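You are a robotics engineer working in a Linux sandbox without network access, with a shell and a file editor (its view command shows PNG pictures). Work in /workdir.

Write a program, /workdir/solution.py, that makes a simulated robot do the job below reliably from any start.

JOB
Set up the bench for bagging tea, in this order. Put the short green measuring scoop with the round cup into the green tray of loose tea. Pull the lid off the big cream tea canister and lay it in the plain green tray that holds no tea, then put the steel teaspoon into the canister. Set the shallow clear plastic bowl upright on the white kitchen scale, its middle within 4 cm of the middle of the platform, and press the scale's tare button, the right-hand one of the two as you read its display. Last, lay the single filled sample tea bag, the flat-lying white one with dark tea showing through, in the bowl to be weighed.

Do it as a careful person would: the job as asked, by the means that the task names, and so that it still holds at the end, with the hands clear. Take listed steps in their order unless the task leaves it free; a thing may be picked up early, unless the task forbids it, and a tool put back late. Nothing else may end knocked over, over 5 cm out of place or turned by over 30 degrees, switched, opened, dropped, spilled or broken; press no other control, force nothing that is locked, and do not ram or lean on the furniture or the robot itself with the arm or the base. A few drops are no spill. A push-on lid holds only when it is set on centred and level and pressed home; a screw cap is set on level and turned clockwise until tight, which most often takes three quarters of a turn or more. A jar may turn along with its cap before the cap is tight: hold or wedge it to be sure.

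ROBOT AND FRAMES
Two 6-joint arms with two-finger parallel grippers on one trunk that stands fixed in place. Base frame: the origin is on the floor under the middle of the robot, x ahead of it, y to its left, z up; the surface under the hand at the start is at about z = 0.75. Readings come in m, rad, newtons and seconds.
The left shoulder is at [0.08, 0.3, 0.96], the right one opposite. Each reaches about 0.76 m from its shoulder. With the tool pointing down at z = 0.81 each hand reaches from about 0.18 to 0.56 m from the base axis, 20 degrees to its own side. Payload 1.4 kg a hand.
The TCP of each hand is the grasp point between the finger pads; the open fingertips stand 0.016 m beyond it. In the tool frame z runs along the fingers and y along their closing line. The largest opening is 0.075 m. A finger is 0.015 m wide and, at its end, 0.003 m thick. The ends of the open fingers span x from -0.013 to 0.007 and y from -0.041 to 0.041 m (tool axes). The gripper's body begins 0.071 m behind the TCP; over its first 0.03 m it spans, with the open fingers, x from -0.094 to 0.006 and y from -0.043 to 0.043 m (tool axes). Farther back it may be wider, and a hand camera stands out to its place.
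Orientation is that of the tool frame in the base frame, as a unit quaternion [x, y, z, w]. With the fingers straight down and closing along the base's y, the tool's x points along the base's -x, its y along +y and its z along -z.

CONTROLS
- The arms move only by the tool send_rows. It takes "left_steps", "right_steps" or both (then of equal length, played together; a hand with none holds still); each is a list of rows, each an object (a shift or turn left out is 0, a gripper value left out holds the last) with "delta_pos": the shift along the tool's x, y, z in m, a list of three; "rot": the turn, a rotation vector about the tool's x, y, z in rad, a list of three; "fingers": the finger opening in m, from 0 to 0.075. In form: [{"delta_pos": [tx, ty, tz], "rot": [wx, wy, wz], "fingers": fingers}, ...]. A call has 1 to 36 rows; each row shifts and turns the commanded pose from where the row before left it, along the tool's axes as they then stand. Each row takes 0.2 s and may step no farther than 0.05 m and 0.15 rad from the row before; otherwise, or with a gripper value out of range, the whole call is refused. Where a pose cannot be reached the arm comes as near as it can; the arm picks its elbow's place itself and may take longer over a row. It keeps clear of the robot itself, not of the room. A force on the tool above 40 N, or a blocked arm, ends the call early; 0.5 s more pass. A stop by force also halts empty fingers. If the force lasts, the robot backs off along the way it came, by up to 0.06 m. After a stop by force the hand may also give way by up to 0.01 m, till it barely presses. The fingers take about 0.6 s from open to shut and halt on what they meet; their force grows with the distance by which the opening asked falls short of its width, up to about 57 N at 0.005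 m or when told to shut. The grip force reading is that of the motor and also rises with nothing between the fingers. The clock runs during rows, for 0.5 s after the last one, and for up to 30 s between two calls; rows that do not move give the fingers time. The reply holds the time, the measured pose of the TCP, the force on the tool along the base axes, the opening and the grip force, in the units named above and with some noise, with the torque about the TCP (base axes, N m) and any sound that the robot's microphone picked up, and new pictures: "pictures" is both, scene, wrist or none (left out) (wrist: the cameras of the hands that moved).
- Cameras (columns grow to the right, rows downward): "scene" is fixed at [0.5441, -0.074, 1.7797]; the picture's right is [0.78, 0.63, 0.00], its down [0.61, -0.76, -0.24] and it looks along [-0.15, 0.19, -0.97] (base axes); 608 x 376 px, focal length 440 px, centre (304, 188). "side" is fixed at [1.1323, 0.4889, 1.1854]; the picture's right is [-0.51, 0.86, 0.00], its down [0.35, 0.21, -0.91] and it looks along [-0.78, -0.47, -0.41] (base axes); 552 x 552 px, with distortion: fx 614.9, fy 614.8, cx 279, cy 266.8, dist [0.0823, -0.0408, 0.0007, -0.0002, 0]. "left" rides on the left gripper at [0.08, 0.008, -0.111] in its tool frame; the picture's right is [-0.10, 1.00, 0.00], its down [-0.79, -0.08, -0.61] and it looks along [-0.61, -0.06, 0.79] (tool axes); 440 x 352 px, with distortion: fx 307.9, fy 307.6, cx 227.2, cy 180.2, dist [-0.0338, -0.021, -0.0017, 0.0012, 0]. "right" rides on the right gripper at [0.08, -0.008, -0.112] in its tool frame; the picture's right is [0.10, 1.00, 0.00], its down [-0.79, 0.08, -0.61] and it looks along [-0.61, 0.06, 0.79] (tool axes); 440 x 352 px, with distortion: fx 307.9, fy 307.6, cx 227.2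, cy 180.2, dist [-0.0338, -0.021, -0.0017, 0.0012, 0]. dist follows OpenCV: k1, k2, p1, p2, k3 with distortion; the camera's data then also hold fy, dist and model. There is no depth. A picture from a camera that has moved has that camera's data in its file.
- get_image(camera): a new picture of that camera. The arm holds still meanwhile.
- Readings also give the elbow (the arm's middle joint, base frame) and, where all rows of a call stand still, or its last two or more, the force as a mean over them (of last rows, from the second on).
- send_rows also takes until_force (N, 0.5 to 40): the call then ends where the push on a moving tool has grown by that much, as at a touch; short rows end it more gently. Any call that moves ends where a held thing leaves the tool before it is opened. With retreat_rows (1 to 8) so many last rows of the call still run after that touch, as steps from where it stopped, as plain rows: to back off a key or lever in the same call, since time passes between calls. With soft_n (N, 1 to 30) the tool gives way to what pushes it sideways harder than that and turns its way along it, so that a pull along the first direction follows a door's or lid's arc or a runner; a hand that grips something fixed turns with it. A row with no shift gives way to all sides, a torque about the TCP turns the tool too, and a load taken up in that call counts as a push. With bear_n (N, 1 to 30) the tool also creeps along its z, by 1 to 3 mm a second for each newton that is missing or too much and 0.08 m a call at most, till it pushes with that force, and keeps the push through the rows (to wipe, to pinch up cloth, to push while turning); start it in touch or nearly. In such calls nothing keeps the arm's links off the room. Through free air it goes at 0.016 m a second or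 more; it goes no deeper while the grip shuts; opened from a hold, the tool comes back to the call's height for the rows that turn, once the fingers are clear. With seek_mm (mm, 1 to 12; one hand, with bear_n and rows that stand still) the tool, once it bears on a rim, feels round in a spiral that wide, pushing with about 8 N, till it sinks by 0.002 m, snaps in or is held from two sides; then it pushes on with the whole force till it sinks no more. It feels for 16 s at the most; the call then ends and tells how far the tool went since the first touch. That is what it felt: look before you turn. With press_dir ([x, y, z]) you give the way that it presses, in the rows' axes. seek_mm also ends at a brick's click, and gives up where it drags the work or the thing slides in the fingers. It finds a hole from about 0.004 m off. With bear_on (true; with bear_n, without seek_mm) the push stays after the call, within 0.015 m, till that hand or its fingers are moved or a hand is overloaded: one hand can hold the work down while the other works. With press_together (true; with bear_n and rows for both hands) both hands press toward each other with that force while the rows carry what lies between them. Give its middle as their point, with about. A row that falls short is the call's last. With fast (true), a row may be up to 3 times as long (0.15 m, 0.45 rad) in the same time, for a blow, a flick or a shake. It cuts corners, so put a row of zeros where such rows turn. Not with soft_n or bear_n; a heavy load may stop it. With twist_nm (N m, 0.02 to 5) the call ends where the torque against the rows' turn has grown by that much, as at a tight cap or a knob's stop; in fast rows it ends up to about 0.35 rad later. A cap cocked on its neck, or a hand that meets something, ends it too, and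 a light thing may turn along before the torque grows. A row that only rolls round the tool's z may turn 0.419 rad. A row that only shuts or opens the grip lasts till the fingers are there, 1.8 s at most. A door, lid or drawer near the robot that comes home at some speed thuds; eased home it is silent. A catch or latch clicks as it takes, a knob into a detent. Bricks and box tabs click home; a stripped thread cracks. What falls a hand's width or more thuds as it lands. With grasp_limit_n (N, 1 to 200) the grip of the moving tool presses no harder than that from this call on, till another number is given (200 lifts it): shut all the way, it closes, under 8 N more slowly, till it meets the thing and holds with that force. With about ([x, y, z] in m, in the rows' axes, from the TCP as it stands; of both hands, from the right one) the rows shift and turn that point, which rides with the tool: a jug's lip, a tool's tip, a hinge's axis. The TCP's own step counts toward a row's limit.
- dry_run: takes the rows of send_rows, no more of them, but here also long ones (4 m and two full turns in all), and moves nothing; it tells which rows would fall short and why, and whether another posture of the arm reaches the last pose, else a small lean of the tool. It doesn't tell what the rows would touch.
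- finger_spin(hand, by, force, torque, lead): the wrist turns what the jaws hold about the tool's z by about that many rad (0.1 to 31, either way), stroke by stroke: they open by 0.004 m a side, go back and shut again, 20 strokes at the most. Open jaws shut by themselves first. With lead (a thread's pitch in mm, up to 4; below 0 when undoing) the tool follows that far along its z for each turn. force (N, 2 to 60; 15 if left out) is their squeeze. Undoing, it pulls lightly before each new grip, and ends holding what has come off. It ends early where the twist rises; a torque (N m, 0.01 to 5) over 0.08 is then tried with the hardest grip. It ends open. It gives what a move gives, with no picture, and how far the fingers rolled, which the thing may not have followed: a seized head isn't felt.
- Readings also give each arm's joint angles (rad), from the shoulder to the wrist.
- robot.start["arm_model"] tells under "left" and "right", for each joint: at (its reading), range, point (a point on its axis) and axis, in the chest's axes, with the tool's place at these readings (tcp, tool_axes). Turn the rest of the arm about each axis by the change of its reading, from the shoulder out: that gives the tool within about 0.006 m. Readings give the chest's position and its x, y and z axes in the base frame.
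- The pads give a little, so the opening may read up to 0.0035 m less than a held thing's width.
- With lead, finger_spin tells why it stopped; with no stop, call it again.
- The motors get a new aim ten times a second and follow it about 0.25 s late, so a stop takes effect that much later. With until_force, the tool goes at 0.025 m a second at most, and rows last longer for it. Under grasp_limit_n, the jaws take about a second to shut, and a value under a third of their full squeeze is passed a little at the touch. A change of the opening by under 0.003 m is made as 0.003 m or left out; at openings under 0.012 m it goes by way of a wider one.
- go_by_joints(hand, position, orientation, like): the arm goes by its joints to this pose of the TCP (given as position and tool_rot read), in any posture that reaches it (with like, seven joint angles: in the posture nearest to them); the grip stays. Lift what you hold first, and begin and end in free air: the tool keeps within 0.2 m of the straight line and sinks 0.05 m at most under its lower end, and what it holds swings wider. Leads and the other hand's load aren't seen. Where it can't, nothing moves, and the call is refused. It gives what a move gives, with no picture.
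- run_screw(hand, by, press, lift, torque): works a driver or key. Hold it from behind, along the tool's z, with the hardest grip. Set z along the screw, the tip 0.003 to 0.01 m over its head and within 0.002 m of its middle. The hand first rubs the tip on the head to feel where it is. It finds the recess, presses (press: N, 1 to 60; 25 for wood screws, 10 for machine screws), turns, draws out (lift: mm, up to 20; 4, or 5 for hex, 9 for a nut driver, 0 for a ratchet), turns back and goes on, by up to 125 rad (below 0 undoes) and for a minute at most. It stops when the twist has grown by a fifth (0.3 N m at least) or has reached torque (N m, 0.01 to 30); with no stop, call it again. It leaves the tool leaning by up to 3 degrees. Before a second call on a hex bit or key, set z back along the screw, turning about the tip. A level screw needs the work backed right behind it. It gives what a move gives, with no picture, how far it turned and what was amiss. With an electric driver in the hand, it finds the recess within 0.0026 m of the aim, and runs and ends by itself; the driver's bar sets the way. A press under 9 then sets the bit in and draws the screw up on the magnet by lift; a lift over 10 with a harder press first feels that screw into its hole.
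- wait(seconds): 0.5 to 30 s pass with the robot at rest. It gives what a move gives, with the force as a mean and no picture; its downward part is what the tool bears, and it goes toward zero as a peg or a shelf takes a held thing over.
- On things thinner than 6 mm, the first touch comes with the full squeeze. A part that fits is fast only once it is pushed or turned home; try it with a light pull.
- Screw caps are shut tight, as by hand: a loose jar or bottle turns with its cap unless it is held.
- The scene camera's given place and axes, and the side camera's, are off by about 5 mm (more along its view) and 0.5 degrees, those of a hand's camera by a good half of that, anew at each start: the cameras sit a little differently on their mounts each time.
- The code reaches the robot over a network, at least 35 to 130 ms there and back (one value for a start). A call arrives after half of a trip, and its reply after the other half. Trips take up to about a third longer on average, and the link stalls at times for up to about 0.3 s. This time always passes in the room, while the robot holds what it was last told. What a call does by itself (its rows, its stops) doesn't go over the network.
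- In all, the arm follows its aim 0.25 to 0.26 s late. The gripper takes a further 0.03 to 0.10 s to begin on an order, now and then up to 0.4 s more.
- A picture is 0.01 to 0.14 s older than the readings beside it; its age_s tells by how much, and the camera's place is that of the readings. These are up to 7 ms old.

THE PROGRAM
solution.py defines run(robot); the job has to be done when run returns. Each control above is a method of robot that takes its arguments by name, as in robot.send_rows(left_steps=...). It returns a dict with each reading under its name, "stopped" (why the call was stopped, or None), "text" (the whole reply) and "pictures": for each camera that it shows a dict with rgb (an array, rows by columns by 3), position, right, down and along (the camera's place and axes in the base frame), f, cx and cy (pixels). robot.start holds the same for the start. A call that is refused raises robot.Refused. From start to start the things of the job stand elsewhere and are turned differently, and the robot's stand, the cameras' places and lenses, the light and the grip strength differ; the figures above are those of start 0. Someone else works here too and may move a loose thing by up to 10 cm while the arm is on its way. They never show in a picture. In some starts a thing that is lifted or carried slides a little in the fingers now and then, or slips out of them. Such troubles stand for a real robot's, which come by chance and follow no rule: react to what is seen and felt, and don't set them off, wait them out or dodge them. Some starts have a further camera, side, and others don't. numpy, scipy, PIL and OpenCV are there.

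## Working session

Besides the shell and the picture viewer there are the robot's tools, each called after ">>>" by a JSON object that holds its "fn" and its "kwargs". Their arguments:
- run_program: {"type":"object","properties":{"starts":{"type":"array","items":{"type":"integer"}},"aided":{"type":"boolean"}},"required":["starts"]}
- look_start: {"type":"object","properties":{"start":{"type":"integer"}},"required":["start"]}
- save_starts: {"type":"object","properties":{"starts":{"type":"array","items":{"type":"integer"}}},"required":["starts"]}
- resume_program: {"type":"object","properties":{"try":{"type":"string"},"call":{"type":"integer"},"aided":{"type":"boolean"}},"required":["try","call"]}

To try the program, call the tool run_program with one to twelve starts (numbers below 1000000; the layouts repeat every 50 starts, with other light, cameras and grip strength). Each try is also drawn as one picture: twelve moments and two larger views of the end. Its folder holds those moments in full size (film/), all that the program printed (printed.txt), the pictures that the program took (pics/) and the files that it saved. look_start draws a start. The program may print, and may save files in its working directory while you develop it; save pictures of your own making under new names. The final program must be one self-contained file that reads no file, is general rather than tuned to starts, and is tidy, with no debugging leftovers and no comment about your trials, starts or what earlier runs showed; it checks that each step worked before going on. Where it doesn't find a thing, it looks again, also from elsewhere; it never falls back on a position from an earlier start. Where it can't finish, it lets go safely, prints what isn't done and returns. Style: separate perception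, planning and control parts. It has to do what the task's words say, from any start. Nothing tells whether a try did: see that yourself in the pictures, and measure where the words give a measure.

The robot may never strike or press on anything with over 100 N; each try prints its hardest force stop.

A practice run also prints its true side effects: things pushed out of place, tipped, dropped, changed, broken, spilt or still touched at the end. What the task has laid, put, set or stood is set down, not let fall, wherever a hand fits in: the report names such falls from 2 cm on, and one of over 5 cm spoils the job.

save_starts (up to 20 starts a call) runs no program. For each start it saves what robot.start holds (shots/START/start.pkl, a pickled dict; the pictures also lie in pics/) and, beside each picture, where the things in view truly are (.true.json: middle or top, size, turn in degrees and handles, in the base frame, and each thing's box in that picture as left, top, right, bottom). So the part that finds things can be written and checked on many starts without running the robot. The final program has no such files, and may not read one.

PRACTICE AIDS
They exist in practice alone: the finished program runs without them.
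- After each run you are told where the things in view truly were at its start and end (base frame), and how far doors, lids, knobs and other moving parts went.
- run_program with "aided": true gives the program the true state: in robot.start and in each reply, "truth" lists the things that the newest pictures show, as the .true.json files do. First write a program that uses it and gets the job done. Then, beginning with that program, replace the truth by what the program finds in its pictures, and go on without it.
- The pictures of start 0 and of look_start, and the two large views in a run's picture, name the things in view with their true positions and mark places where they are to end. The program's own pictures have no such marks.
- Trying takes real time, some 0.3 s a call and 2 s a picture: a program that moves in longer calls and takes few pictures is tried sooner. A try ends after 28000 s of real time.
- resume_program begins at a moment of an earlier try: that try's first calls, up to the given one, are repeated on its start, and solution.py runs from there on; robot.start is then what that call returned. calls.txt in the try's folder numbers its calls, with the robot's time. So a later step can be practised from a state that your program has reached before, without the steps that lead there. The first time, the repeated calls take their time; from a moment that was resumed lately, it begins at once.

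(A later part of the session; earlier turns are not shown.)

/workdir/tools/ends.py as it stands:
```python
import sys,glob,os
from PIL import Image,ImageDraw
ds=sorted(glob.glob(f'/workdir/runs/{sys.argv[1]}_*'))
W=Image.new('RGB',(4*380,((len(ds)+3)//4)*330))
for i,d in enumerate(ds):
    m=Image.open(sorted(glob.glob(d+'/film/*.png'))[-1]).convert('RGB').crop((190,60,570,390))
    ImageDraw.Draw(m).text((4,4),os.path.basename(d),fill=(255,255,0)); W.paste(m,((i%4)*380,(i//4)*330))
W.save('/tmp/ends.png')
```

>>> {"fn": "run_program", "kwargs": {"starts": [202,207,212,219,223,227,233,239]}}

```text
start 202: the program ran to its end; ended at 306 s after 256 calls; force stops 0; side effects: none; picture: runs/048_start202/film.png
truly, at the start (base frame, m): measuring scoop middle [0.685, 0.228, 0.767], turned -123.0 degrees; tea tray middle [0.702, 0.07, 0.78], turned -88.0 degrees; stock canister middle [0.444, 0.212, 0.8], turned -80.0 degrees; spare tray top [0.691, 0.236, 0.754], turned -87.0 degrees; teaspoon middle [0.45, -0.1, 0.757], turned 0.0 degrees; weighing bowl middle [0.47, 0.05, 0.769], turned -90.0 degrees; scale platform top [0.629, -0.114, 0.782], turned -90.0 degrees; tare button middle [0.539, -0.101, 0.772], slid to -0.0 (shut 0.0, open 0.002); sample tea bag middle [0.44, -0.25, 0.757], turned -90.0 degrees; lid middle [0.444, 0.212, 0.858], turned -80.0 degrees; empty tea bag middle [0.567, -0.258, 0.754]; empty tea bag middle [0.577, -0.256, 0.758]; empty tea bag middle [0.576, -0.252, 0.756]; empty tea bag middle [0.587, -0.266, 0.757]; filled tea bag middle [0.603, 0.373, 0.825], turned -89.0 degrees; filled tea bag middle [0.623, 0.374, 0.825], turned -90.0 degrees
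truly, at the end (base frame, m): measuring scoop middle [0.635, 0.072, 0.782], turned -174.0 degrees; tea tray middle [0.702, 0.07, 0.78], turned -88.0 degrees; stock canister middle [0.444, 0.213, 0.8], turned -80.0 degrees; spare tray top [0.691, 0.24, 0.754], turned -88.0 degrees; teaspoon middle [0.444, 0.191, 0.812], turned 85.0 degrees; weighing bowl middle [0.64, -0.099, 0.801], turned -117.0 degrees; scale platform top [0.629, -0.114, 0.782], turned -90.0 degrees; tare button middle [0.539, -0.101, 0.772], slid to -0.0 (shut 0.0, open 0.002); sample tea bag middle [0.646, -0.099, 0.794]; empty tea bag middle [0.567, -0.258, 0.754]; empty tea bag middle [0.577, -0.256, 0.758]; empty tea bag middle [0.576, -0.252, 0.756]; empty tea bag middle [0.587, -0.266, 0.757]; power button middle [0.545, -0.081, 0.772], slid to -0.0 (shut 0.0, open 0.002); filled tea bag middle [0.61, 0.45, 0.825], turned -89.0 degrees; filled tea bag middle [0.617, 0.524, 0.826], turned -89.0 degrees
truly, parts that move: tare button slides from 0 (shut) to 2 (open) mm: -0 at the start, -0 to 1.5 on the way, -0 at the end; power button slides from 0 (shut) to 2 (open) mm: -0 at the start, -0 to -0 on the way, -0 at the end
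The bench is set up.

start 207: the program ran to its end; ended at 316 s after 248 calls; force stops 0; side effects: none; picture: runs/048_start207/film.png
truly, at the start (base frame, m): measuring scoop middle [0.635, 0.228, 0.767], turned -123.0 degrees; tea tray middle [0.652, 0.07, 0.78], turned -88.0 degrees; stock canister middle [0.402, 0.222, 0.8], turned -104.0 degrees; spare tray top [0.641, 0.236, 0.754], turned -87.0 degrees; teaspoon middle [0.4, -0.1, 0.757], turned 0.0 degrees; weighing bowl middle [0.42, 0.05, 0.769], turned -90.0 degrees; scale platform top [0.579, -0.114, 0.782], turned -90.0 degrees; tare button middle [0.489, -0.101, 0.772], slid to -0.0 (shut 0.0, open 0.002); sample tea bag middle [0.39, -0.25, 0.757], turned -90.0 degrees; lid middle [0.402, 0.222, 0.858], turned -104.0 degrees; empty tea bag middle [0.517, -0.258, 0.754]; filled tea bag middle [0.553, 0.373, 0.825], turned -89.0 degrees; empty tea bag middle [0.527, -0.256, 0.758]; empty tea bag middle [0.526, -0.252, 0.756]; empty tea bag middle [0.537, -0.266, 0.757]; filled tea bag middle [0.573, 0.374, 0.825], turned -90.0 degrees
truly, at the end (base frame, m): measuring scoop middle [0.585, 0.068, 0.78], turned -154.0 degrees; tea tray middle [0.652, 0.07, 0.78], turned -89.0 degrees; stock canister middle [0.402, 0.223, 0.8], turned -104.0 degrees; spare tray top [0.641, 0.236, 0.754], turned -87.0 degrees; teaspoon middle [0.398, 0.195, 0.815], turned 75.0 degrees; weighing bowl middle [0.592, -0.101, 0.801], turned -111.0 degrees; scale platform top [0.579, -0.114, 0.782], turned -90.0 degrees; tare button middle [0.489, -0.101, 0.772], slid to -0.0 (shut 0.0, open 0.002); sample tea bag middle [0.597, -0.1, 0.794]; empty tea bag middle [0.527, -0.256, 0.758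]; empty tea bag middle [0.526, -0.252, 0.756]; empty tea bag middle [0.537, -0.266, 0.757]; filled tea bag middle [0.56, 0.45, 0.825], turned -89.0 degrees; filled tea bag middle [0.567, 0.524, 0.826], turned -89.0 degrees; filled tea bag middle [0.553, 0.373, 0.825], turned -89.0 degrees; filled tea bag middle [0.577, 0.449, 0.826], turned -91.0 degrees
truly, parts that move: tare button slides from 0 (shut) to 2 (open) mm: -0 at the start, -0 to 1.5 on the way, -0 at the end; power button slides from 0 (shut) to 2 (open) mm: -0 at the start, -0 to -0 on the way, -0 at the end
The bench is set up.

start 212: the program ran to its end; ended at 325 s after 271 calls; force stops 0; side effects: none; picture: runs/048_start212/film.png
truly, at the start (base frame, m): measuring scoop middle [0.685, 0.228, 0.767], turned -123.0 degrees; tea tray middle [0.702, 0.07, 0.78], turned -88.0 degrees; stock canister middle [0.441, 0.214, 0.8], turned -169.0 degrees; spare tray top [0.691, 0.236, 0.754], turned -87.0 degrees; teaspoon middle [0.45, -0.1, 0.757], turned 0.0 degrees; weighing bowl middle [0.47, 0.05, 0.769], turned -90.0 degrees; scale platform top [0.629, -0.114, 0.782], turned -90.0 degrees; tare button middle [0.539, -0.101, 0.772], slid to -0.0 (shut 0.0, open 0.002); sample tea bag middle [0.44, -0.25, 0.757], turned -90.0 degrees; lid middle [0.441, 0.214, 0.858], turned -169.0 degrees; empty tea bag middle [0.567, -0.258, 0.754]; empty tea bag middle [0.577, -0.256, 0.758]; empty tea bag middle [0.576, -0.252, 0.756]; empty tea bag middle [0.587, -0.266, 0.757]; filled tea bag middle [0.603, 0.373, 0.825], turned -89.0 degrees; filled tea bag middle [0.623, 0.374, 0.825], turned -90.0 degrees
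truly, at the end (base frame, m): measuring scoop middle [0.624, 0.062, 0.789], turned -149.0 degrees; tea tray middle [0.7, 0.071, 0.78], turned -89.0 degrees; stock canister middle [0.439, 0.215, 0.8], turned -169.0 degrees; spare tray top [0.684, 0.241, 0.754], turned -89.0 degrees; teaspoon middle [0.436, 0.209, 0.806], turned 57.0 degrees; weighing bowl middle [0.64, -0.096, 0.801], turned -109.0 degrees; scale platform top [0.629, -0.114, 0.782], turned -90.0 degrees; tare button middle [0.539, -0.101, 0.772], slid to -0.0 (shut 0.0, open 0.002); sample tea bag middle [0.646, -0.104, 0.794]; empty tea bag middle [0.567, -0.258, 0.752]; empty tea bag middle [0.577, -0.256, 0.758]; empty tea bag middle [0.576, -0.252, 0.756]; empty tea bag middle [0.587, -0.266, 0.757]; power button middle [0.545, -0.081, 0.772], slid to -0.0 (shut 0.0, open 0.002); filled tea bag middle [0.61, 0.45, 0.825], turned -89.0 degrees; filled tea bag middle [0.617, 0.524, 0.826], turned -89.0 degrees
truly, parts that move: tare button slides from 0 (shut) to 2 (open) mm: -0 at the start, -0 to 1.5 on the way, -0 at the end; power button slides from 0 (shut) to 2 (open) mm: -0 at the start, -0 to -0 on the way, -0 at the end
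The bench is set up.

start 219: the program ran to its end; ended at 334 s after 273 calls; force stops 0; side effects: none; picture: runs/048_start219/film.png
truly, at the start (base frame, m): measuring scoop middle [0.685, 0.178, 0.767], turned -123.0 degrees; tea tray middle [0.702, 0.02, 0.78], turned -88.0 degrees; stock canister middle [0.456, 0.184, 0.8], turned -173.0 degrees; spare tray top [0.691, 0.186, 0.754], turned -87.0 degrees; teaspoon middle [0.45, -0.15, 0.757], turned 0.0 degrees; weighing bowl middle [0.47, 0.0, 0.769], turned -90.0 degrees; scale platform top [0.629, -0.164, 0.782], turned -90.0 degrees; tare button middle [0.539, -0.151, 0.772], slid to -0.0 (shut 0.0, open 0.002); sample tea bag middle [0.44, -0.3, 0.757], turned -90.0 degrees; lid middle [0.456, 0.184, 0.858], turned -173.0 degrees; empty tea bag middle [0.567, -0.308, 0.754]; empty tea bag middle [0.576, -0.302, 0.756]; empty tea bag middle [0.577, -0.306, 0.758]; filled tea bag middle [0.603, 0.323, 0.825], turned -89.0 degrees; empty tea bag middle [0.587, -0.316, 0.757]; filled tea bag middle [0.623, 0.324, 0.825], turned -90.0 degrees
truly, at the end (base frame, m): measuring scoop middle [0.647, 0.023, 0.789], turned -179.0 degrees; tea tray middle [0.702, 0.02, 0.78], turned -89.0 degrees; stock canister middle [0.455, 0.184, 0.8], turned -173.0 degrees; spare tray top [0.692, 0.186, 0.754], turned -87.0 degrees; teaspoon middle [0.452, 0.177, 0.806], turned 44.0 degrees; weighing bowl middle [0.637, -0.143, 0.801], turned -99.0 degrees; scale platform top [0.629, -0.164, 0.782], turned -90.0 degrees; tare button middle [0.539, -0.151, 0.772], slid to -0.0 (shut 0.0, open 0.002); sample tea bag middle [0.642, -0.144, 0.794]; empty tea bag middle [0.567, -0.308, 0.752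]; empty tea bag middle [0.577, -0.306, 0.758]; empty tea bag middle [0.576, -0.302, 0.756]; empty tea bag middle [0.587, -0.316, 0.757]; power button middle [0.545, -0.131, 0.772], slid to -0.0 (shut 0.0, open 0.002); pink basket middle [0.647, -0.312, 0.786], turned -91.0 degrees
truly, parts that move: tare button slides from 0 (shut) to 2 (open) mm: -0 at the start, -0 to 1.5 on the way, -0 at the end; power button slides from 0 (shut) to 2 (open) mm: -0 at the start, -0 to -0 on the way, -0 at the end
The bench is set up.

start 223: the program ran to its end; ended at 313 s after 267 calls; force stops 0; side effects: none; picture: runs/048_start223/film.png
truly, at the start (base frame, m): measuring scoop middle [0.685, 0.178, 0.767], turned -123.0 degrees; tea tray middle [0.702, 0.02, 0.78], turned -88.0 degrees; stock canister middle [0.438, 0.171, 0.8], turned -3.0 degrees; spare tray top [0.691, 0.186, 0.754], turned -87.0 degrees; teaspoon middle [0.45, -0.15, 0.757], turned 0.0 degrees; weighing bowl middle [0.47, 0.0, 0.769], turned -90.0 degrees; scale platform top [0.629, -0.164, 0.782], turned -90.0 degrees; sample tea bag middle [0.44, -0.3, 0.757], turned -90.0 degrees; lid middle [0.438, 0.171, 0.858], turned -3.0 degrees; empty tea bag middle [0.567, -0.308, 0.754]; empty tea bag middle [0.576, -0.302, 0.756]; empty tea bag middle [0.577, -0.306, 0.758]; filled tea bag middle [0.603, 0.323, 0.825], turned -89.0 degrees; empty tea bag middle [0.587, -0.316, 0.757]; filled tea bag middle [0.623, 0.324, 0.825], turned -90.0 degrees; filled tea bag middle [0.61, 0.4, 0.825], turned -89.0 degrees
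truly, at the end (base frame, m): measuring scoop middle [0.632, 0.024, 0.783], turned -180.0 degrees; tea tray middle [0.702, 0.02, 0.78], turned -89.0 degrees; stock canister middle [0.438, 0.171, 0.8], turned -3.0 degrees; spare tray top [0.688, 0.186, 0.754], turned -87.0 degrees; teaspoon middle [0.433, 0.163, 0.807], turned 31.0 degrees; weighing bowl middle [0.643, -0.152, 0.801], turned -148.0 degrees; scale platform top [0.629, -0.164, 0.782], turned -90.0 degrees; tare button middle [0.539, -0.151, 0.772], slid to -0.0 (shut 0.0, open 0.002); sample tea bag middle [0.645, -0.152, 0.794]; empty tea bag middle [0.567, -0.308, 0.754]; empty tea bag middle [0.577, -0.306, 0.758]; empty tea bag middle [0.576, -0.302, 0.756]; empty tea bag middle [0.587, -0.316, 0.757]; power button middle [0.545, -0.131, 0.772], slid to -0.0 (shut 0.0, open 0.002); filled tea bag middle [0.617, 0.474, 0.826], turned -89.0 degrees; filled tea bag middle [0.61, 0.4, 0.825], turned -89.0 degrees
truly, parts that move: tare button slides from 0 (shut) to 2 (open) mm: -0 at the start, -0 to 1.5 on the way, -0 at the end; power button slides from 0 (shut) to 2 (open) mm: -0 at the start, -0 to -0 on the way, -0 at the end
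The bench is set up.

start 227: the program ran to its end; ended at 315 s after 258 calls; force stops 0; side effects: none; picture: runs/048_start227/film.png
truly, at the start (base frame, m): measuring scoop middle [0.635, 0.228, 0.767], turned -123.0 degrees; tea tray middle [0.652, 0.07, 0.78], turned -88.0 degrees; stock canister middle [0.399, 0.211, 0.8], turned -98.0 degrees; spare tray top [0.641, 0.236, 0.754], turned -87.0 degrees; teaspoon middle [0.4, -0.1, 0.757], turned 0.0 degrees; weighing bowl middle [0.42, 0.05, 0.769], turned -90.0 degrees; scale platform top [0.579, -0.114, 0.782], turned -90.0 degrees; tare button middle [0.489, -0.101, 0.772], slid to -0.0 (shut 0.0, open 0.002); sample tea bag middle [0.39, -0.25, 0.757], turned -90.0 degrees; lid middle [0.399, 0.211, 0.858], turned -98.0 degrees; empty tea bag middle [0.517, -0.258, 0.754]; empty tea bag middle [0.527, -0.256, 0.758]; empty tea bag middle [0.526, -0.252, 0.756]; filled tea bag middle [0.553, 0.373, 0.825], turned -89.0 degrees; empty tea bag middle [0.537, -0.266, 0.757]; filled tea bag middle [0.573, 0.374, 0.825], turned -90.0 degrees
truly, at the end (base frame, m): measuring scoop middle [0.585, 0.07, 0.781], turned -156.0 degrees; tea tray middle [0.652, 0.07, 0.78], turned -89.0 degrees; stock canister middle [0.399, 0.211, 0.8], turned -98.0 degrees; spare tray top [0.641, 0.236, 0.754], turned -87.0 degrees; teaspoon middle [0.395, 0.186, 0.813], turned 75.0 degrees; weighing bowl middle [0.586, -0.089, 0.801], turned -159.0 degrees; scale platform top [0.579, -0.114, 0.782], turned -90.0 degrees; tare button middle [0.489, -0.101, 0.772], slid to -0.0 (shut 0.0, open 0.002); sample tea bag middle [0.589, -0.091, 0.794]; empty tea bag middle [0.517, -0.259, 0.75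]; empty tea bag middle [0.527, -0.256, 0.758]; empty tea bag middle [0.526, -0.252, 0.756]; empty tea bag middle [0.537, -0.266, 0.757]; filled tea bag middle [0.56, 0.45, 0.825], turned -89.0 degrees; filled tea bag middle [0.567, 0.524, 0.826], turned -89.0 degrees; filled tea bag middle [0.553, 0.373, 0.825], turned -89.0 degrees
truly, parts that move: tare button slides from 0 (shut) to 2 (open) mm: -0 at the start, -0 to 1.5 on the way, -0 at the end; power button slides from 0 (shut) to 2 (open) mm: -0 at the start, -0 to -0 on the way, -0 at the end
The bench is set up.

start 233: the program ran to its end; ended at 326 s after 258 calls; force stops 0; side effects: none; picture: runs/048_start233/film.png
truly, at the start (base frame, m): measuring scoop middle [0.585, 0.178, 0.767], turned -123.0 degrees; tea tray middle [0.602, 0.02, 0.78], turned -88.0 degrees; stock canister middle [0.348, 0.179, 0.8], turned -19.0 degrees; spare tray top [0.591, 0.186, 0.754], turned -87.0 degrees; teaspoon middle [0.355, -0.18, 0.757], turned -85.0 degrees; weighing bowl middle [0.37, 0.0, 0.769], turned -90.0 degrees; scale platform top [0.529, -0.164, 0.782], turned -90.0 degrees; tare button middle [0.439, -0.151, 0.772], slid to -0.0 (shut 0.0, open 0.002); sample tea bag middle [0.34, -0.3, 0.757], turned -90.0 degrees; lid middle [0.348, 0.179, 0.858], turned -19.0 degrees; filled tea bag middle [0.503, 0.323, 0.825], turned -89.0 degrees; empty tea bag middle [0.467, -0.308, 0.754]; empty tea bag middle [0.477, -0.306, 0.758]; empty tea bag middle [0.476, -0.302, 0.756]; empty tea bag middle [0.484, -0.312, 0.756]; filled tea bag middle [0.523, 0.324, 0.825], turned -90.0 degrees
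truly, at the end (base frame, m): measuring scoop middle [0.532, 0.015, 0.781], turned -156.0 degrees; tea tray middle [0.602, 0.02, 0.78], turned -89.0 degrees; stock canister middle [0.347, 0.181, 0.8], turned -19.0 degrees; spare tray top [0.591, 0.186, 0.754], turned -87.0 degrees; teaspoon middle [0.37, 0.177, 0.813], turned -174.0 degrees; weighing bowl middle [0.545, -0.15, 0.801], turned 176.0 degrees; scale platform top [0.529, -0.164, 0.782], turned -90.0 degrees; tare button middle [0.439, -0.151, 0.772], slid to -0.0 (shut 0.0, open 0.002); sample tea bag middle [0.549, -0.152, 0.794]; empty tea bag middle [0.467, -0.308, 0.754]; empty tea bag middle [0.477, -0.306, 0.758]; empty tea bag middle [0.476, -0.302, 0.756]; empty tea bag middle [0.484, -0.312, 0.756]; empty tea bag middle [0.487, -0.316, 0.757]; power button middle [0.445, -0.131, 0.772], slid to -0.0 (shut 0.0, open 0.002); pink basket middle [0.547, -0.312, 0.786], turned -91.0 degrees
truly, parts that move: tare button slides from 0 (shut) to 2 (open) mm: -0 at the start, -0 to 1.5 on the way, -0 at the end; power button slides from 0 (shut) to 2 (open) mm: -0 at the start, -0 to -0 on the way, -0 at the end
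The bench is set up.

start 239: the program ran to its end; ended at 295 s after 255 calls; force stops 0; side effects: none; picture: runs/048_start239/film.png
truly, at the start (base frame, m): measuring scoop middle [0.635, 0.228, 0.767], turned -123.0 degrees; tea tray middle [0.652, 0.07, 0.78], turned -88.0 degrees; stock canister middle [0.4, 0.224, 0.8], turned 172.0 degrees; spare tray top [0.641, 0.236, 0.754], turned -87.0 degrees; teaspoon middle [0.4, -0.1, 0.757], turned 0.0 degrees; weighing bowl middle [0.42, 0.05, 0.769], turned -90.0 degrees; scale platform top [0.579, -0.114, 0.782], turned -90.0 degrees; tare button middle [0.489, -0.101, 0.772], slid to -0.0 (shut 0.0, open 0.002); sample tea bag middle [0.39, -0.25, 0.757], turned -90.0 degrees; lid middle [0.4, 0.224, 0.858], turned 172.0 degrees; empty tea bag middle [0.517, -0.258, 0.754]; empty tea bag middle [0.527, -0.256, 0.758]; empty tea bag middle [0.526, -0.252, 0.756]; filled tea bag middle [0.553, 0.373, 0.825], turned -89.0 degrees; empty tea bag middle [0.537, -0.266, 0.757]; filled tea bag middle [0.573, 0.374, 0.825], turned -90.0 degrees
truly, at the end (base frame, m): measuring scoop middle [0.585, 0.062, 0.781], turned -155.0 degrees; tea tray middle [0.652, 0.07, 0.78], turned -89.0 degrees; stock canister middle [0.399, 0.224, 0.8], turned 172.0 degrees; spare tray top [0.641, 0.236, 0.754], turned -87.0 degrees; teaspoon middle [0.398, 0.211, 0.809], turned 74.0 degrees; weighing bowl middle [0.595, -0.091, 0.801], turned -108.0 degrees; scale platform top [0.579, -0.114, 0.782], turned -90.0 degrees; tare button middle [0.489, -0.101, 0.772], slid to -0.0 (shut 0.0, open 0.002); sample tea bag middle [0.599, -0.095, 0.794]; empty tea bag middle [0.517, -0.258, 0.754];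 empty tea bag middle [0.527, -0.256, 0.758]; empty tea bag middle [0.526, -0.252, 0.756]; empty tea bag middle [0.537, -0.266, 0.757]; filled tea bag middle [0.56, 0.45, 0.825], turned -89.0 degrees; filled tea bag middle [0.567, 0.524, 0.826], turned -89.0 degrees; filled tea bag middle [0.553, 0.373, 0.825], turned -89.0 degrees
truly, parts that move: tare button slides from 0 (shut) to 2 (open) mm: -0 at the start, -0 to 1.5 on the way, -0 at the end; power button slides from 0 (shut) to 2 (open) mm: -0 at the start, -0 to -0 on the way, -0 at the end
The bench is set up.
```

```bash
cd /workdir && python3 tools/ends.py 048
```

```text
(no output)
```

View /tmp/ends.png

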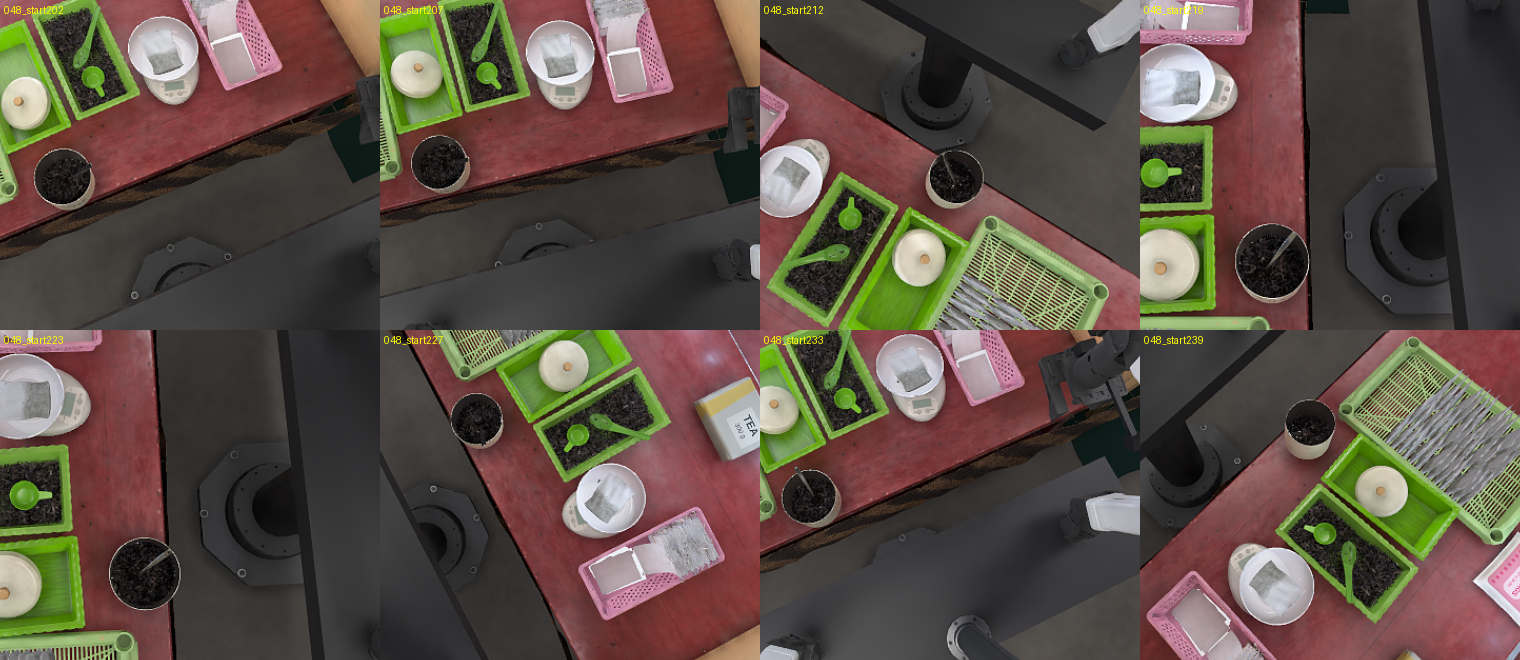

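>>> {"fn": "run_program", "kwargs": {"starts": [40,41,42,43,44,45,46,47,48,49]}}

```text
start 40: the program ran to its end; ended at 328 s after 266 calls; force stops 0; side effects: none; picture: runs/049_start40/film.png
truly, at the start (base frame, m): measuring scoop middle [0.685, 0.228, 0.767], turned -123.0 degrees; tea tray middle [0.702, 0.07, 0.78], turned -88.0 degrees; stock canister middle [0.463, 0.228, 0.8], turned -10.0 degrees; spare tray top [0.691, 0.236, 0.754], turned -87.0 degrees; teaspoon middle [0.45, -0.1, 0.757], turned 0.0 degrees; weighing bowl middle [0.47, 0.05, 0.769], turned -90.0 degrees; scale platform top [0.629, -0.114, 0.782], turned -90.0 degrees; tare button middle [0.539, -0.101, 0.772], slid to -0.0 (shut 0.0, open 0.002); sample tea bag middle [0.44, -0.25, 0.757], turned -90.0 degrees; lid middle [0.463, 0.228, 0.858], turned -10.0 degrees; empty tea bag middle [0.567, -0.258, 0.754]; empty tea bag middle [0.577, -0.256, 0.758]; empty tea bag middle [0.576, -0.252, 0.756]; filled tea bag middle [0.603, 0.373, 0.825], turned -89.0 degrees; empty tea bag middle [0.587, -0.266, 0.757]; filled tea bag middle [0.623, 0.374, 0.825], turned -90.0 degrees
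truly, at the end (base frame, m): measuring scoop middle [0.615, 0.074, 0.781], turned -177.0 degrees; tea tray middle [0.699, 0.071, 0.78], turned -89.0 degrees; stock canister middle [0.462, 0.231, 0.8], turned -7.0 degrees; spare tray top [0.686, 0.236, 0.754], turned -87.0 degrees; teaspoon middle [0.464, 0.26, 0.817], turned -109.0 degrees; weighing bowl middle [0.643, -0.099, 0.801], turned -101.0 degrees; scale platform top [0.629, -0.114, 0.782], turned -90.0 degrees; tare button middle [0.539, -0.101, 0.772], slid to -0.0 (shut 0.0, open 0.002); sample tea bag middle [0.645, -0.1, 0.794]; empty tea bag middle [0.577, -0.256, 0.758]; empty tea bag middle [0.576, -0.252, 0.756]; empty tea bag middle [0.587, -0.266, 0.757]; filled tea bag middle [0.61, 0.45, 0.825], turned -89.0 degrees; filled tea bag middle [0.617, 0.524, 0.826], turned -89.0 degrees; power button middle [0.545, -0.081, 0.772], slid to -0.0 (shut 0.0, open 0.002); filled tea bag middle [0.603, 0.373, 0.825], turned -89.0 degrees
truly, parts that move: tare button slides from 0 (shut) to 2 (open) mm: -0 at the start, -0 to 1.5 on the way, -0 at the end; power button slides from 0 (shut) to 2 (open) mm: -0 at the start, -0 to -0 on the way, -0 at the end
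The bench is set up.

start 41: the program ran to its end; ended at 309 s after 255 calls; force stops 0; side effects: none; picture: runs/049_start41/film.png
truly, at the start (base frame, m): measuring scoop middle [0.685, 0.178, 0.767], turned -123.0 degrees; tea tray middle [0.702, 0.02, 0.78], turned -88.0 degrees; stock canister middle [0.47, 0.17, 0.8], turned -90.0 degrees; spare tray top [0.691, 0.186, 0.754], turned -87.0 degrees; teaspoon middle [0.424, -0.163, 0.757], turned 86.0 degrees; weighing bowl middle [0.47, 0.0, 0.769], turned -90.0 degrees; scale platform top [0.629, -0.164, 0.782], turned -90.0 degrees; tare button middle [0.539, -0.151, 0.772], slid to -0.0 (shut 0.0, open 0.002); sample tea bag middle [0.44, -0.3, 0.757], turned -90.0 degrees; lid middle [0.47, 0.17, 0.858], turned -90.0 degrees; empty tea bag middle [0.567, -0.308, 0.754]; empty tea bag middle [0.576, -0.302, 0.756]; empty tea bag middle [0.577, -0.306, 0.758]; filled tea bag middle [0.603, 0.323, 0.825], turned -89.0 degrees; empty tea bag middle [0.584, -0.312, 0.756]; empty tea bag middle [0.587, -0.316, 0.757]
truly, at the end (base frame, m): measuring scoop middle [0.637, 0.008, 0.783], turned -155.0 degrees; tea tray middle [0.702, 0.02, 0.78], turned -89.0 degrees; stock canister middle [0.469, 0.17, 0.8], turned -90.0 degrees; spare tray top [0.691, 0.186, 0.754], turned -87.0 degrees; teaspoon middle [0.5, 0.18, 0.816], turned -139.0 degrees; weighing bowl middle [0.635, -0.147, 0.801], turned -106.0 degrees; scale platform top [0.629, -0.164, 0.782], turned -90.0 degrees; tare button middle [0.539, -0.151, 0.772], slid to -0.0 (shut 0.0, open 0.002); sample tea bag middle [0.639, -0.153, 0.794]; empty tea bag middle [0.567, -0.308, 0.752]; empty tea bag middle [0.577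, -0.306, 0.758]; empty tea bag middle [0.576, -0.302, 0.756]; empty tea bag middle [0.584, -0.312, 0.756]; empty tea bag middle [0.587, -0.316, 0.757]; power button middle [0.545, -0.131, 0.772], slid to -0.0 (shut 0.0, open 0.002); pink basket middle [0.647, -0.312, 0.786], turned -91.0 degrees
truly, parts that move: tare button slides from 0 (shut) to 2 (open) mm: -0 at the start, -0 to 1.5 on the way, -0 at the end; power button slides from 0 (shut) to 2 (open) mm: -0 at the start, -0 to -0 on the way, -0 at the end
Trouble: the left arm was stopped: stopped in row 1 (left hand): the held thing left the tool; the commanded pose is now the measured one.
The bench is set up.

start 42: the program ran to its end; ended at 330 s after 269 calls; force stops 0; side effects: none; picture: runs/049_start42/film.png
truly, at the start (base frame, m): measuring scoop middle [0.585, 0.278, 0.767], turned -123.0 degrees; tea tray middle [0.602, 0.12, 0.78], turned -88.0 degrees; stock canister middle [0.348, 0.267, 0.8], turned 97.0 degrees; spare tray top [0.591, 0.286, 0.754], turned -87.0 degrees; teaspoon middle [0.331, -0.058, 0.757], turned -53.0 degrees; weighing bowl middle [0.37, 0.1, 0.769], turned -90.0 degrees; scale platform top [0.529, -0.064, 0.782], turned -90.0 degrees; tare button middle [0.439, -0.051, 0.772], slid to -0.0 (shut 0.0, open 0.002); sample tea bag middle [0.34, -0.2, 0.757], turned -90.0 degrees; lid middle [0.348, 0.267, 0.858], turned 97.0 degrees; empty tea bag middle [0.467, -0.208, 0.754]; empty tea bag middle [0.476, -0.213, 0.755]; empty tea bag middle [0.477, -0.206, 0.758]; empty tea bag middle [0.487, -0.216, 0.757]; empty tea bag middle [0.484, -0.212, 0.756]; empty tea bag middle [0.476, -0.202, 0.756]
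truly, at the end (base frame, m): measuring scoop middle [0.557, 0.113, 0.778], turned -155.0 degrees; tea tray middle [0.602, 0.12, 0.78], turned -89.0 degrees; stock canister middle [0.348, 0.267, 0.8], turned 96.0 degrees; teaspoon middle [0.374, 0.27, 0.813], turned -135.0 degrees; weighing bowl middle [0.543, -0.055, 0.801], turned -172.0 degrees; scale platform top [0.529, -0.064, 0.782], turned -90.0 degrees; tare button middle [0.439, -0.051, 0.772], slid to -0.0 (shut 0.0, open 0.002); sample tea bag middle [0.548, -0.058, 0.794]; empty tea bag middle [0.467, -0.208, 0.754]; filled tea bag middle [0.51, 0.5, 0.825], turned -89.0 degrees; empty tea bag middle [0.477, -0.206, 0.758]; filled tea bag middle [0.503, 0.423, 0.825], turned -89.0 degrees; empty tea bag middle [0.476, -0.202, 0.756]; empty tea bag middle [0.487, -0.216, 0.757]; filled tea bag middle [0.517, 0.574, 0.826], turned -89.0 degrees; filled tea bag middle [0.527, 0.499, 0.826], turned -91.0 degrees
truly, parts that move: tare button slides from 0 (shut) to 2 (open) mm: -0 at the start, -0 to 1.5 on the way, -0 at the end; power button slides from 0 (shut) to 2 (open) mm: -0 at the start, -0 to -0 on the way, -0 at the end
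The bench is set up.

start 43: the program ran to its end; ended at 310 s after 267 calls; force stops 0; side effects: none; picture: runs/049_start43/film.png
truly, at the start (base frame, m): measuring scoop middle [0.635, 0.228, 0.767], turned -123.0 degrees; tea tray middle [0.652, 0.07, 0.78], turned -88.0 degrees; stock canister middle [0.405, 0.215, 0.8], turned -72.0 degrees; spare tray top [0.641, 0.236, 0.754], turned -87.0 degrees; teaspoon middle [0.4, -0.1, 0.757], turned 0.0 degrees; weighing bowl middle [0.42, 0.05, 0.769], turned -90.0 degrees; scale platform top [0.579, -0.114, 0.782], turned -90.0 degrees; tare button middle [0.489, -0.101, 0.772], slid to -0.0 (shut 0.0, open 0.002); sample tea bag middle [0.39, -0.25, 0.757], turned -90.0 degrees; lid middle [0.405, 0.215, 0.858], turned -72.0 degrees; empty tea bag middle [0.517, -0.258, 0.754]; empty tea bag middle [0.527, -0.256, 0.758]; empty tea bag middle [0.526, -0.252, 0.756]; filled tea bag middle [0.553, 0.373, 0.825], turned -89.0 degrees; empty tea bag middle [0.534, -0.262, 0.756]; empty tea bag middle [0.537, -0.266, 0.757]
truly, at the end (base frame, m): measuring scoop middle [0.585, 0.065, 0.781], turned -154.0 degrees; tea tray middle [0.652, 0.07, 0.78], turned -89.0 degrees; stock canister middle [0.404, 0.215, 0.8], turned -72.0 degrees; spare tray top [0.641, 0.236, 0.754], turned -87.0 degrees; teaspoon middle [0.404, 0.191, 0.813], turned 77.0 degrees; weighing bowl middle [0.588, -0.096, 0.801], turned -160.0 degrees; scale platform top [0.579, -0.114, 0.782], turned -90.0 degrees; tare button middle [0.489, -0.101, 0.772], slid to -0.0 (shut 0.0, open 0.002); sample tea bag middle [0.591, -0.096, 0.794]; empty tea bag middle [0.517, -0.258, 0.754]; empty tea bag middle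 [0.527, -0.256, 0.758]; empty tea bag middle [0.526, -0.252, 0.756]; empty tea bag middle [0.534, -0.262, 0.756]; empty tea bag middle [0.537, -0.266, 0.757]; filled tea bag middle [0.56, 0.45, 0.825], turned -89.0 degrees; filled tea bag middle [0.567, 0.524, 0.826], turned -89.0 degrees
truly, parts that move: tare button slides from 0 (shut) to 2 (open) mm: -0 at the start, -0 to 1.5 on the way, -0 at the end; power button slides from 0 (shut) to 2 (open) mm: -0 at the start, -0 to -0 on the way, -0 at the end
The bench is set up.

start 44: the program ran to its end; ended at 328 s after 261 calls; force stops 0; side effects: none; picture: runs/049_start44/film.png
truly, at the start (base frame, m): measuring scoop middle [0.635, 0.228, 0.767], turned -123.0 degrees; tea tray middle [0.652, 0.07, 0.78], turned -88.0 degrees; stock canister middle [0.42, 0.22, 0.8], turned -90.0 degrees; spare tray top [0.641, 0.236, 0.754], turned -87.0 degrees; teaspoon middle [0.371, -0.12, 0.757], turned 88.0 degrees; weighing bowl middle [0.42, 0.05, 0.769], turned -90.0 degrees; scale platform top [0.579, -0.114, 0.782], turned -90.0 degrees; tare button middle [0.489, -0.101, 0.772], slid to -0.0 (shut 0.0, open 0.002); sample tea bag middle [0.39, -0.25, 0.757], turned -90.0 degrees; lid middle [0.42, 0.22, 0.858], turned -90.0 degrees; empty tea bag middle [0.517, -0.258, 0.754]; empty tea bag middle [0.526, -0.263, 0.755]; empty tea bag middle [0.527, -0.256, 0.758]; empty tea bag middle [0.526, -0.252, 0.756]; filled tea bag middle [0.553, 0.373, 0.825], turned -89.0 degrees; empty tea bag middle [0.534, -0.262, 0.756]
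truly, at the end (base frame, m): measuring scoop middle [0.583, 0.064, 0.781], turned -166.0 degrees; tea tray middle [0.652, 0.07, 0.78], turned -89.0 degrees; stock canister middle [0.418, 0.22, 0.8], turned -90.0 degrees; spare tray top [0.641, 0.236, 0.754], turned -87.0 degrees; teaspoon middle [0.447, 0.236, 0.816], turned -148.0 degrees; weighing bowl middle [0.589, -0.097, 0.801], turned -154.0 degrees; scale platform top [0.579, -0.114, 0.782], turned -90.0 degrees; tare button middle [0.489, -0.101, 0.772], slid to -0.0 (shut 0.0, open 0.002); sample tea bag middle [0.592, -0.094, 0.794]; empty tea bag middle [0.517, -0.259, 0.75]; empty tea bag middle [0.526, -0.263, 0.755]; empty tea bag middle [0.527, -0.256, 0.758]; empty tea bag middle [0.526, -0.252, 0.756]; empty tea bag middle [0.534, -0.262, 0.756]; empty tea bag middle [0.537, -0.266, 0.757]; filled tea bag middle [0.56, 0.45, 0.825], turned -89.0 degrees
truly, parts that move: tare button slides from 0 (shut) to 2 (open) mm: -0 at the start, -0 to 1.5 on the way, -0 at the end; power button slides from 0 (shut) to 2 (open) mm: -0 at the start, -0 to -0 on the way, -0 at the end
The bench is set up.

start 45: the program ran to its end; ended at 296 s after 253 calls; force stops 0; side effects: none; picture: runs/049_start45/film.png
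truly, at the start (base frame, m): measuring scoop middle [0.585, 0.228, 0.767], turned -123.0 degrees; tea tray middle [0.602, 0.07, 0.78], turned -88.0 degrees; stock canister middle [0.37, 0.22, 0.8], turned -90.0 degrees; spare tray top [0.591, 0.236, 0.754], turned -87.0 degrees; teaspoon middle [0.324, -0.132, 0.757], turned 91.0 degrees; weighing bowl middle [0.37, 0.05, 0.769], turned -90.0 degrees; scale platform top [0.529, -0.114, 0.782], turned -90.0 degrees; tare button middle [0.439, -0.101, 0.772], slid to -0.0 (shut 0.0, open 0.002); sample tea bag middle [0.34, -0.25, 0.757], turned -90.0 degrees; lid middle [0.37, 0.22, 0.858], turned -90.0 degrees; filled tea bag middle [0.503, 0.373, 0.825], turned -89.0 degrees; empty tea bag middle [0.467, -0.258, 0.754]; empty tea bag middle [0.477, -0.256, 0.758]; empty tea bag middle [0.476, -0.252, 0.756]; empty tea bag middle [0.487, -0.266, 0.757]; empty tea bag middle [0.484, -0.262, 0.756]
truly, at the end (base frame, m): measuring scoop middle [0.561, 0.074, 0.777], turned -151.0 degrees; tea tray middle [0.601, 0.072, 0.78], turned -89.0 degrees; stock canister middle [0.37, 0.22, 0.8], turned -90.0 degrees; spare tray top [0.591, 0.236, 0.754], turned -87.0 degrees; teaspoon middle [0.383, 0.234, 0.81], turned -156.0 degrees; weighing bowl middle [0.536, -0.1, 0.801], turned -171.0 degrees; scale platform top [0.529, -0.114, 0.782], turned -90.0 degrees; tare button middle [0.439, -0.101, 0.772], slid to -0.0 (shut 0.0, open 0.002); sample tea bag middle [0.54, -0.098, 0.794]; empty tea bag middle [0.467, -0.259, 0.75]; filled tea bag middle [0.51, 0.45, 0.825], turned -89.0 degrees; empty tea bag middle [0.477, -0.256, 0.758]; empty tea bag middle [0.476, -0.252, 0.756]; empty tea bag middle [0.484,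 -0.262, 0.756]; empty tea bag middle [0.487, -0.266, 0.757]; filled tea bag middle [0.517, 0.524, 0.826], turned -89.0 degrees
truly, parts that move: tare button slides from 0 (shut) to 2 (open) mm: -0 at the start, -0 to 1.5 on the way, -0 at the end; power button slides from 0 (shut) to 2 (open) mm: -0 at the start, -0 to -0 on the way, -0 at the end
The bench is set up.

start 46: the program ran to its end; ended at 326 s after 270 calls; force stops 0; side effects: sample tea bag was let fall 3 cm into its place; picture: runs/049_start46/film.png
truly, at the start (base frame, m): measuring scoop middle [0.685, 0.178, 0.767], turned -123.0 degrees; tea tray middle [0.702, 0.02, 0.78], turned -88.0 degrees; stock canister middle [0.44, 0.161, 0.8], turned -4.0 degrees; spare tray top [0.691, 0.186, 0.754], turned -87.0 degrees; teaspoon middle [0.45, -0.15, 0.757], turned 0.0 degrees; weighing bowl middle [0.47, 0.0, 0.769], turned -90.0 degrees; scale platform top [0.629, -0.164, 0.782], turned -90.0 degrees; tare button middle [0.539, -0.151, 0.772], slid to -0.0 (shut 0.0, open 0.002); sample tea bag middle [0.44, -0.3, 0.757], turned -90.0 degrees; lid middle [0.44, 0.161, 0.858], turned -4.0 degrees; empty tea bag middle [0.567, -0.308, 0.754]; empty tea bag middle [0.576, -0.302, 0.756]; empty tea bag middle [0.577, -0.306, 0.758]; filled tea bag middle [0.603, 0.323, 0.825], turned -89.0 degrees; empty tea bag middle [0.587, -0.316, 0.757]; filled tea bag middle [0.623, 0.324, 0.825], turned -90.0 degrees
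truly, at the end (base frame, m): measuring scoop middle [0.633, 0.025, 0.784], turned 174.0 degrees; tea tray middle [0.702, 0.02, 0.78], turned -89.0 degrees; stock canister middle [0.438, 0.162, 0.8], turned -4.0 degrees; spare tray top [0.691, 0.186, 0.754], turned -87.0 degrees; teaspoon middle [0.433, 0.153, 0.807], turned 45.0 degrees; weighing bowl middle [0.64, -0.148, 0.801], turned -104.0 degrees; scale platform top [0.629, -0.164, 0.782], turned -90.0 degrees; tare button middle [0.539, -0.151, 0.772], slid to -0.0 (shut 0.0, open 0.002); sample tea bag middle [0.649, -0.147, 0.795]; empty tea bag middle [0.567, -0.309, 0.75]; empty tea bag middle [0.577, -0.306, 0.758]; empty tea bag middle [0.576, -0.302, 0.756]; empty tea bag middle [0.587, -0.316, 0.757]; power button middle [0.545, -0.131, 0.772], slid to -0.0 (shut 0.0, open 0.002); pink basket middle [0.647, -0.312, 0.786], turned -91.0 degrees; filled tea bag middle [0.617, 0.474, 0.826], turned -89.0 degrees
truly, parts that move: tare button slides from 0 (shut) to 2 (open) mm: -0 at the start, -0 to 1.5 on the way, -0 at the end; power button slides from 0 (shut) to 2 (open) mm: -0 at the start, -0 to -0 on the way, -0 at the end
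The bench is set up.

start 47: the program ran to its end; ended at 314 s after 257 calls; force stops 0; side effects: none; picture: runs/049_start47/film.png
truly, at the start (base frame, m): measuring scoop middle [0.635, 0.228, 0.767], turned -123.0 degrees; tea tray middle [0.652, 0.07, 0.78], turned -88.0 degrees; stock canister middle [0.42, 0.22, 0.8], turned -90.0 degrees; spare tray top [0.641, 0.236, 0.754], turned -87.0 degrees; teaspoon middle [0.373, -0.129, 0.757], turned 115.0 degrees; weighing bowl middle [0.42, 0.05, 0.769], turned -90.0 degrees; scale platform top [0.579, -0.114, 0.782], turned -90.0 degrees; tare button middle [0.489, -0.101, 0.772], slid to -0.0 (shut 0.0, open 0.002); sample tea bag middle [0.39, -0.25, 0.757], turned -90.0 degrees; lid middle [0.42, 0.22, 0.858], turned -90.0 degrees; empty tea bag middle [0.517, -0.258, 0.754]; empty tea bag middle [0.527, -0.256, 0.758]; empty tea bag middle [0.526, -0.252, 0.756]; filled tea bag middle [0.553, 0.373, 0.825], turned -89.0 degrees; empty tea bag middle [0.537, -0.266, 0.757]; filled tea bag middle [0.573, 0.374, 0.825], turned -90.0 degrees
truly, at the end (base frame, m): measuring scoop middle [0.583, 0.064, 0.781], turned -162.0 degrees; tea tray middle [0.652, 0.07, 0.78], turned -89.0 degrees; stock canister middle [0.419, 0.22, 0.8], turned -90.0 degrees; spare tray top [0.641, 0.235, 0.754], turned -87.0 degrees; teaspoon middle [0.436, 0.222, 0.81], turned -162.0 degrees; weighing bowl middle [0.59, -0.103, 0.801], turned -105.0 degrees; scale platform top [0.579, -0.114, 0.782], turned -90.0 degrees; tare button middle [0.489, -0.101, 0.772], slid to -0.0 (shut 0.0, open 0.002); sample tea bag middle [0.593, -0.099, 0.794]; empty tea bag middle [0.517, -0.259, 0.75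]; empty tea bag middle [0.527, -0.256, 0.758]; empty tea bag middle [0.526, -0.252, 0.756]; empty tea bag middle [0.537, -0.266, 0.757]; filled tea bag middle [0.56, 0.45, 0.825], turned -89.0 degrees; filled tea bag middle [0.567, 0.524, 0.826], turned -89.0 degrees; pink basket middle [0.597, -0.262, 0.786], turned -91.0 degrees
truly, parts that move: tare button slides from 0 (shut) to 2 (open) mm: -0 at the start, -0 to 1.5 on the way, -0 at the end; power button slides from 0 (shut) to 2 (open) mm: -0 at the start, -0 to -0 on the way, -0 at the end
The bench is set up.

start 48: the program ran to its end; ended at 326 s after 279 calls; force stops 0; side effects: none; picture: runs/049_start48/film.png
truly, at the start (base frame, m): measuring scoop middle [0.685, 0.278, 0.767], turned -123.0 degrees; tea tray middle [0.702, 0.12, 0.78], turned -88.0 degrees; stock canister middle [0.47, 0.27, 0.8], turned -90.0 degrees; spare tray top [0.691, 0.286, 0.754], turned -87.0 degrees; teaspoon middle [0.436, -0.075, 0.757], turned 105.0 degrees; weighing bowl middle [0.47, 0.1, 0.769], turned -90.0 degrees; scale platform top [0.629, -0.064, 0.782], turned -90.0 degrees; tare button middle [0.539, -0.051, 0.772], slid to -0.0 (shut 0.0, open 0.002); sample tea bag middle [0.44, -0.2, 0.757], turned -90.0 degrees; lid middle [0.47, 0.27, 0.858], turned -90.0 degrees; empty tea bag middle [0.567, -0.208, 0.754]; empty tea bag middle [0.577, -0.206, 0.758]; empty tea bag middle [0.576, -0.202, 0.756]; empty tea bag middle [0.587, -0.216, 0.757]; filled tea bag middle [0.603, 0.423, 0.825], turned -89.0 degrees; filled tea bag middle [0.623, 0.424, 0.825], turned -90.0 degrees
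truly, at the end (base frame, m): measuring scoop middle [0.631, 0.12, 0.781], turned -166.0 degrees; tea tray middle [0.702, 0.12, 0.78], turned -89.0 degrees; stock canister middle [0.47, 0.27, 0.8], turned -90.0 degrees; spare tray top [0.69, 0.289, 0.754], turned -87.0 degrees; teaspoon middle [0.496, 0.292, 0.817], turned -132.0 degrees; weighing bowl middle [0.65, -0.056, 0.801], turned -109.0 degrees; scale platform top [0.629, -0.064, 0.782], turned -90.0 degrees; tare button middle [0.539, -0.051, 0.772], slid to -0.0 (shut 0.0, open 0.002); sample tea bag middle [0.648, -0.049, 0.794]; empty tea bag middle [0.567, -0.208, 0.754]; empty tea bag middle [0.577, -0.206, 0.758]; empty tea bag middle [0.576, -0.202, 0.756]; empty tea bag middle [0.587, -0.216, 0.757]; filled tea bag middle [0.61, 0.5, 0.825], turned -89.0 degrees; filled tea bag middle [0.603, 0.423, 0.825], turned -89.0 degrees
truly, parts that move: tare button slides from 0 (shut) to 2 (open) mm: -0 at the start, -0 to 1.5 on the way, -0 at the end; power button slides from 0 (shut) to 2 (open) mm: -0 at the start, -0 to -0 on the way, -0 at the end
The bench is set up.

start 49: the program ran to its end; ended at 312 s after 250 calls; force stops 0; side effects: none; picture: runs/049_start49/film.png
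truly, at the start (base frame, m): measuring scoop middle [0.585, 0.228, 0.767], turned -123.0 degrees; tea tray middle [0.602, 0.07, 0.78], turned -88.0 degrees; stock canister middle [0.341, 0.212, 0.8], turned 178.0 degrees; spare tray top [0.591, 0.236, 0.754], turned -87.0 degrees; teaspoon middle [0.35, -0.1, 0.757], turned 0.0 degrees; weighing bowl middle [0.37, 0.05, 0.769], turned -90.0 degrees; scale platform top [0.529, -0.114, 0.782], turned -90.0 degrees; tare button middle [0.439, -0.101, 0.772], slid to -0.0 (shut 0.0, open 0.002); sample tea bag middle [0.34, -0.25, 0.757], turned -90.0 degrees; lid middle [0.341, 0.212, 0.858], turned 178.0 degrees; filled tea bag middle [0.503, 0.373, 0.825], turned -89.0 degrees; empty tea bag middle [0.477, -0.256, 0.758]; empty tea bag middle [0.476, -0.252, 0.756]; empty tea bag middle [0.487, -0.266, 0.757]; empty tea bag middle [0.484, -0.262, 0.756]; filled tea bag middle [0.523, 0.374, 0.825], turned -90.0 degrees
truly, at the end (base frame, m): measuring scoop middle [0.552, 0.06, 0.782], turned -133.0 degrees; tea tray middle [0.602, 0.07, 0.78], turned -89.0 degrees; stock canister middle [0.341, 0.213, 0.8], turned 178.0 degrees; spare tray top [0.591, 0.237, 0.754], turned -87.0 degrees; teaspoon middle [0.341, 0.197, 0.814], turned 94.0 degrees; weighing bowl middle [0.548, -0.1, 0.801], turned 176.0 degrees; scale platform top [0.529, -0.114, 0.782], turned -90.0 degrees; tare button middle [0.439, -0.101, 0.772], slid to -0.0 (shut 0.0, open 0.002); sample tea bag middle [0.551, -0.1, 0.794]; empty tea bag middle [0.467, -0.258, 0.754]; empty tea bag middle [0.477, -0.256, 0.758]; empty tea bag middle [0.476, -0.252, 0.756]; empty tea bag middle [0.484, -0.262, 0.756]; empty tea bag middle [0.487,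 -0.266, 0.757]; filled tea bag middle [0.51, 0.45, 0.825], turned -89.0 degrees; filled tea bag middle [0.517, 0.524, 0.826], turned -89.0 degrees
truly, parts that move: tare button slides from 0 (shut) to 2 (open) mm: -0 at the start, -0 to 1.5 on the way, -0 at the end; power button slides from 0 (shut) to 2 (open) mm: -0 at the start, -0 to -0 on the way, -0 at the end
The bench is set up.
```

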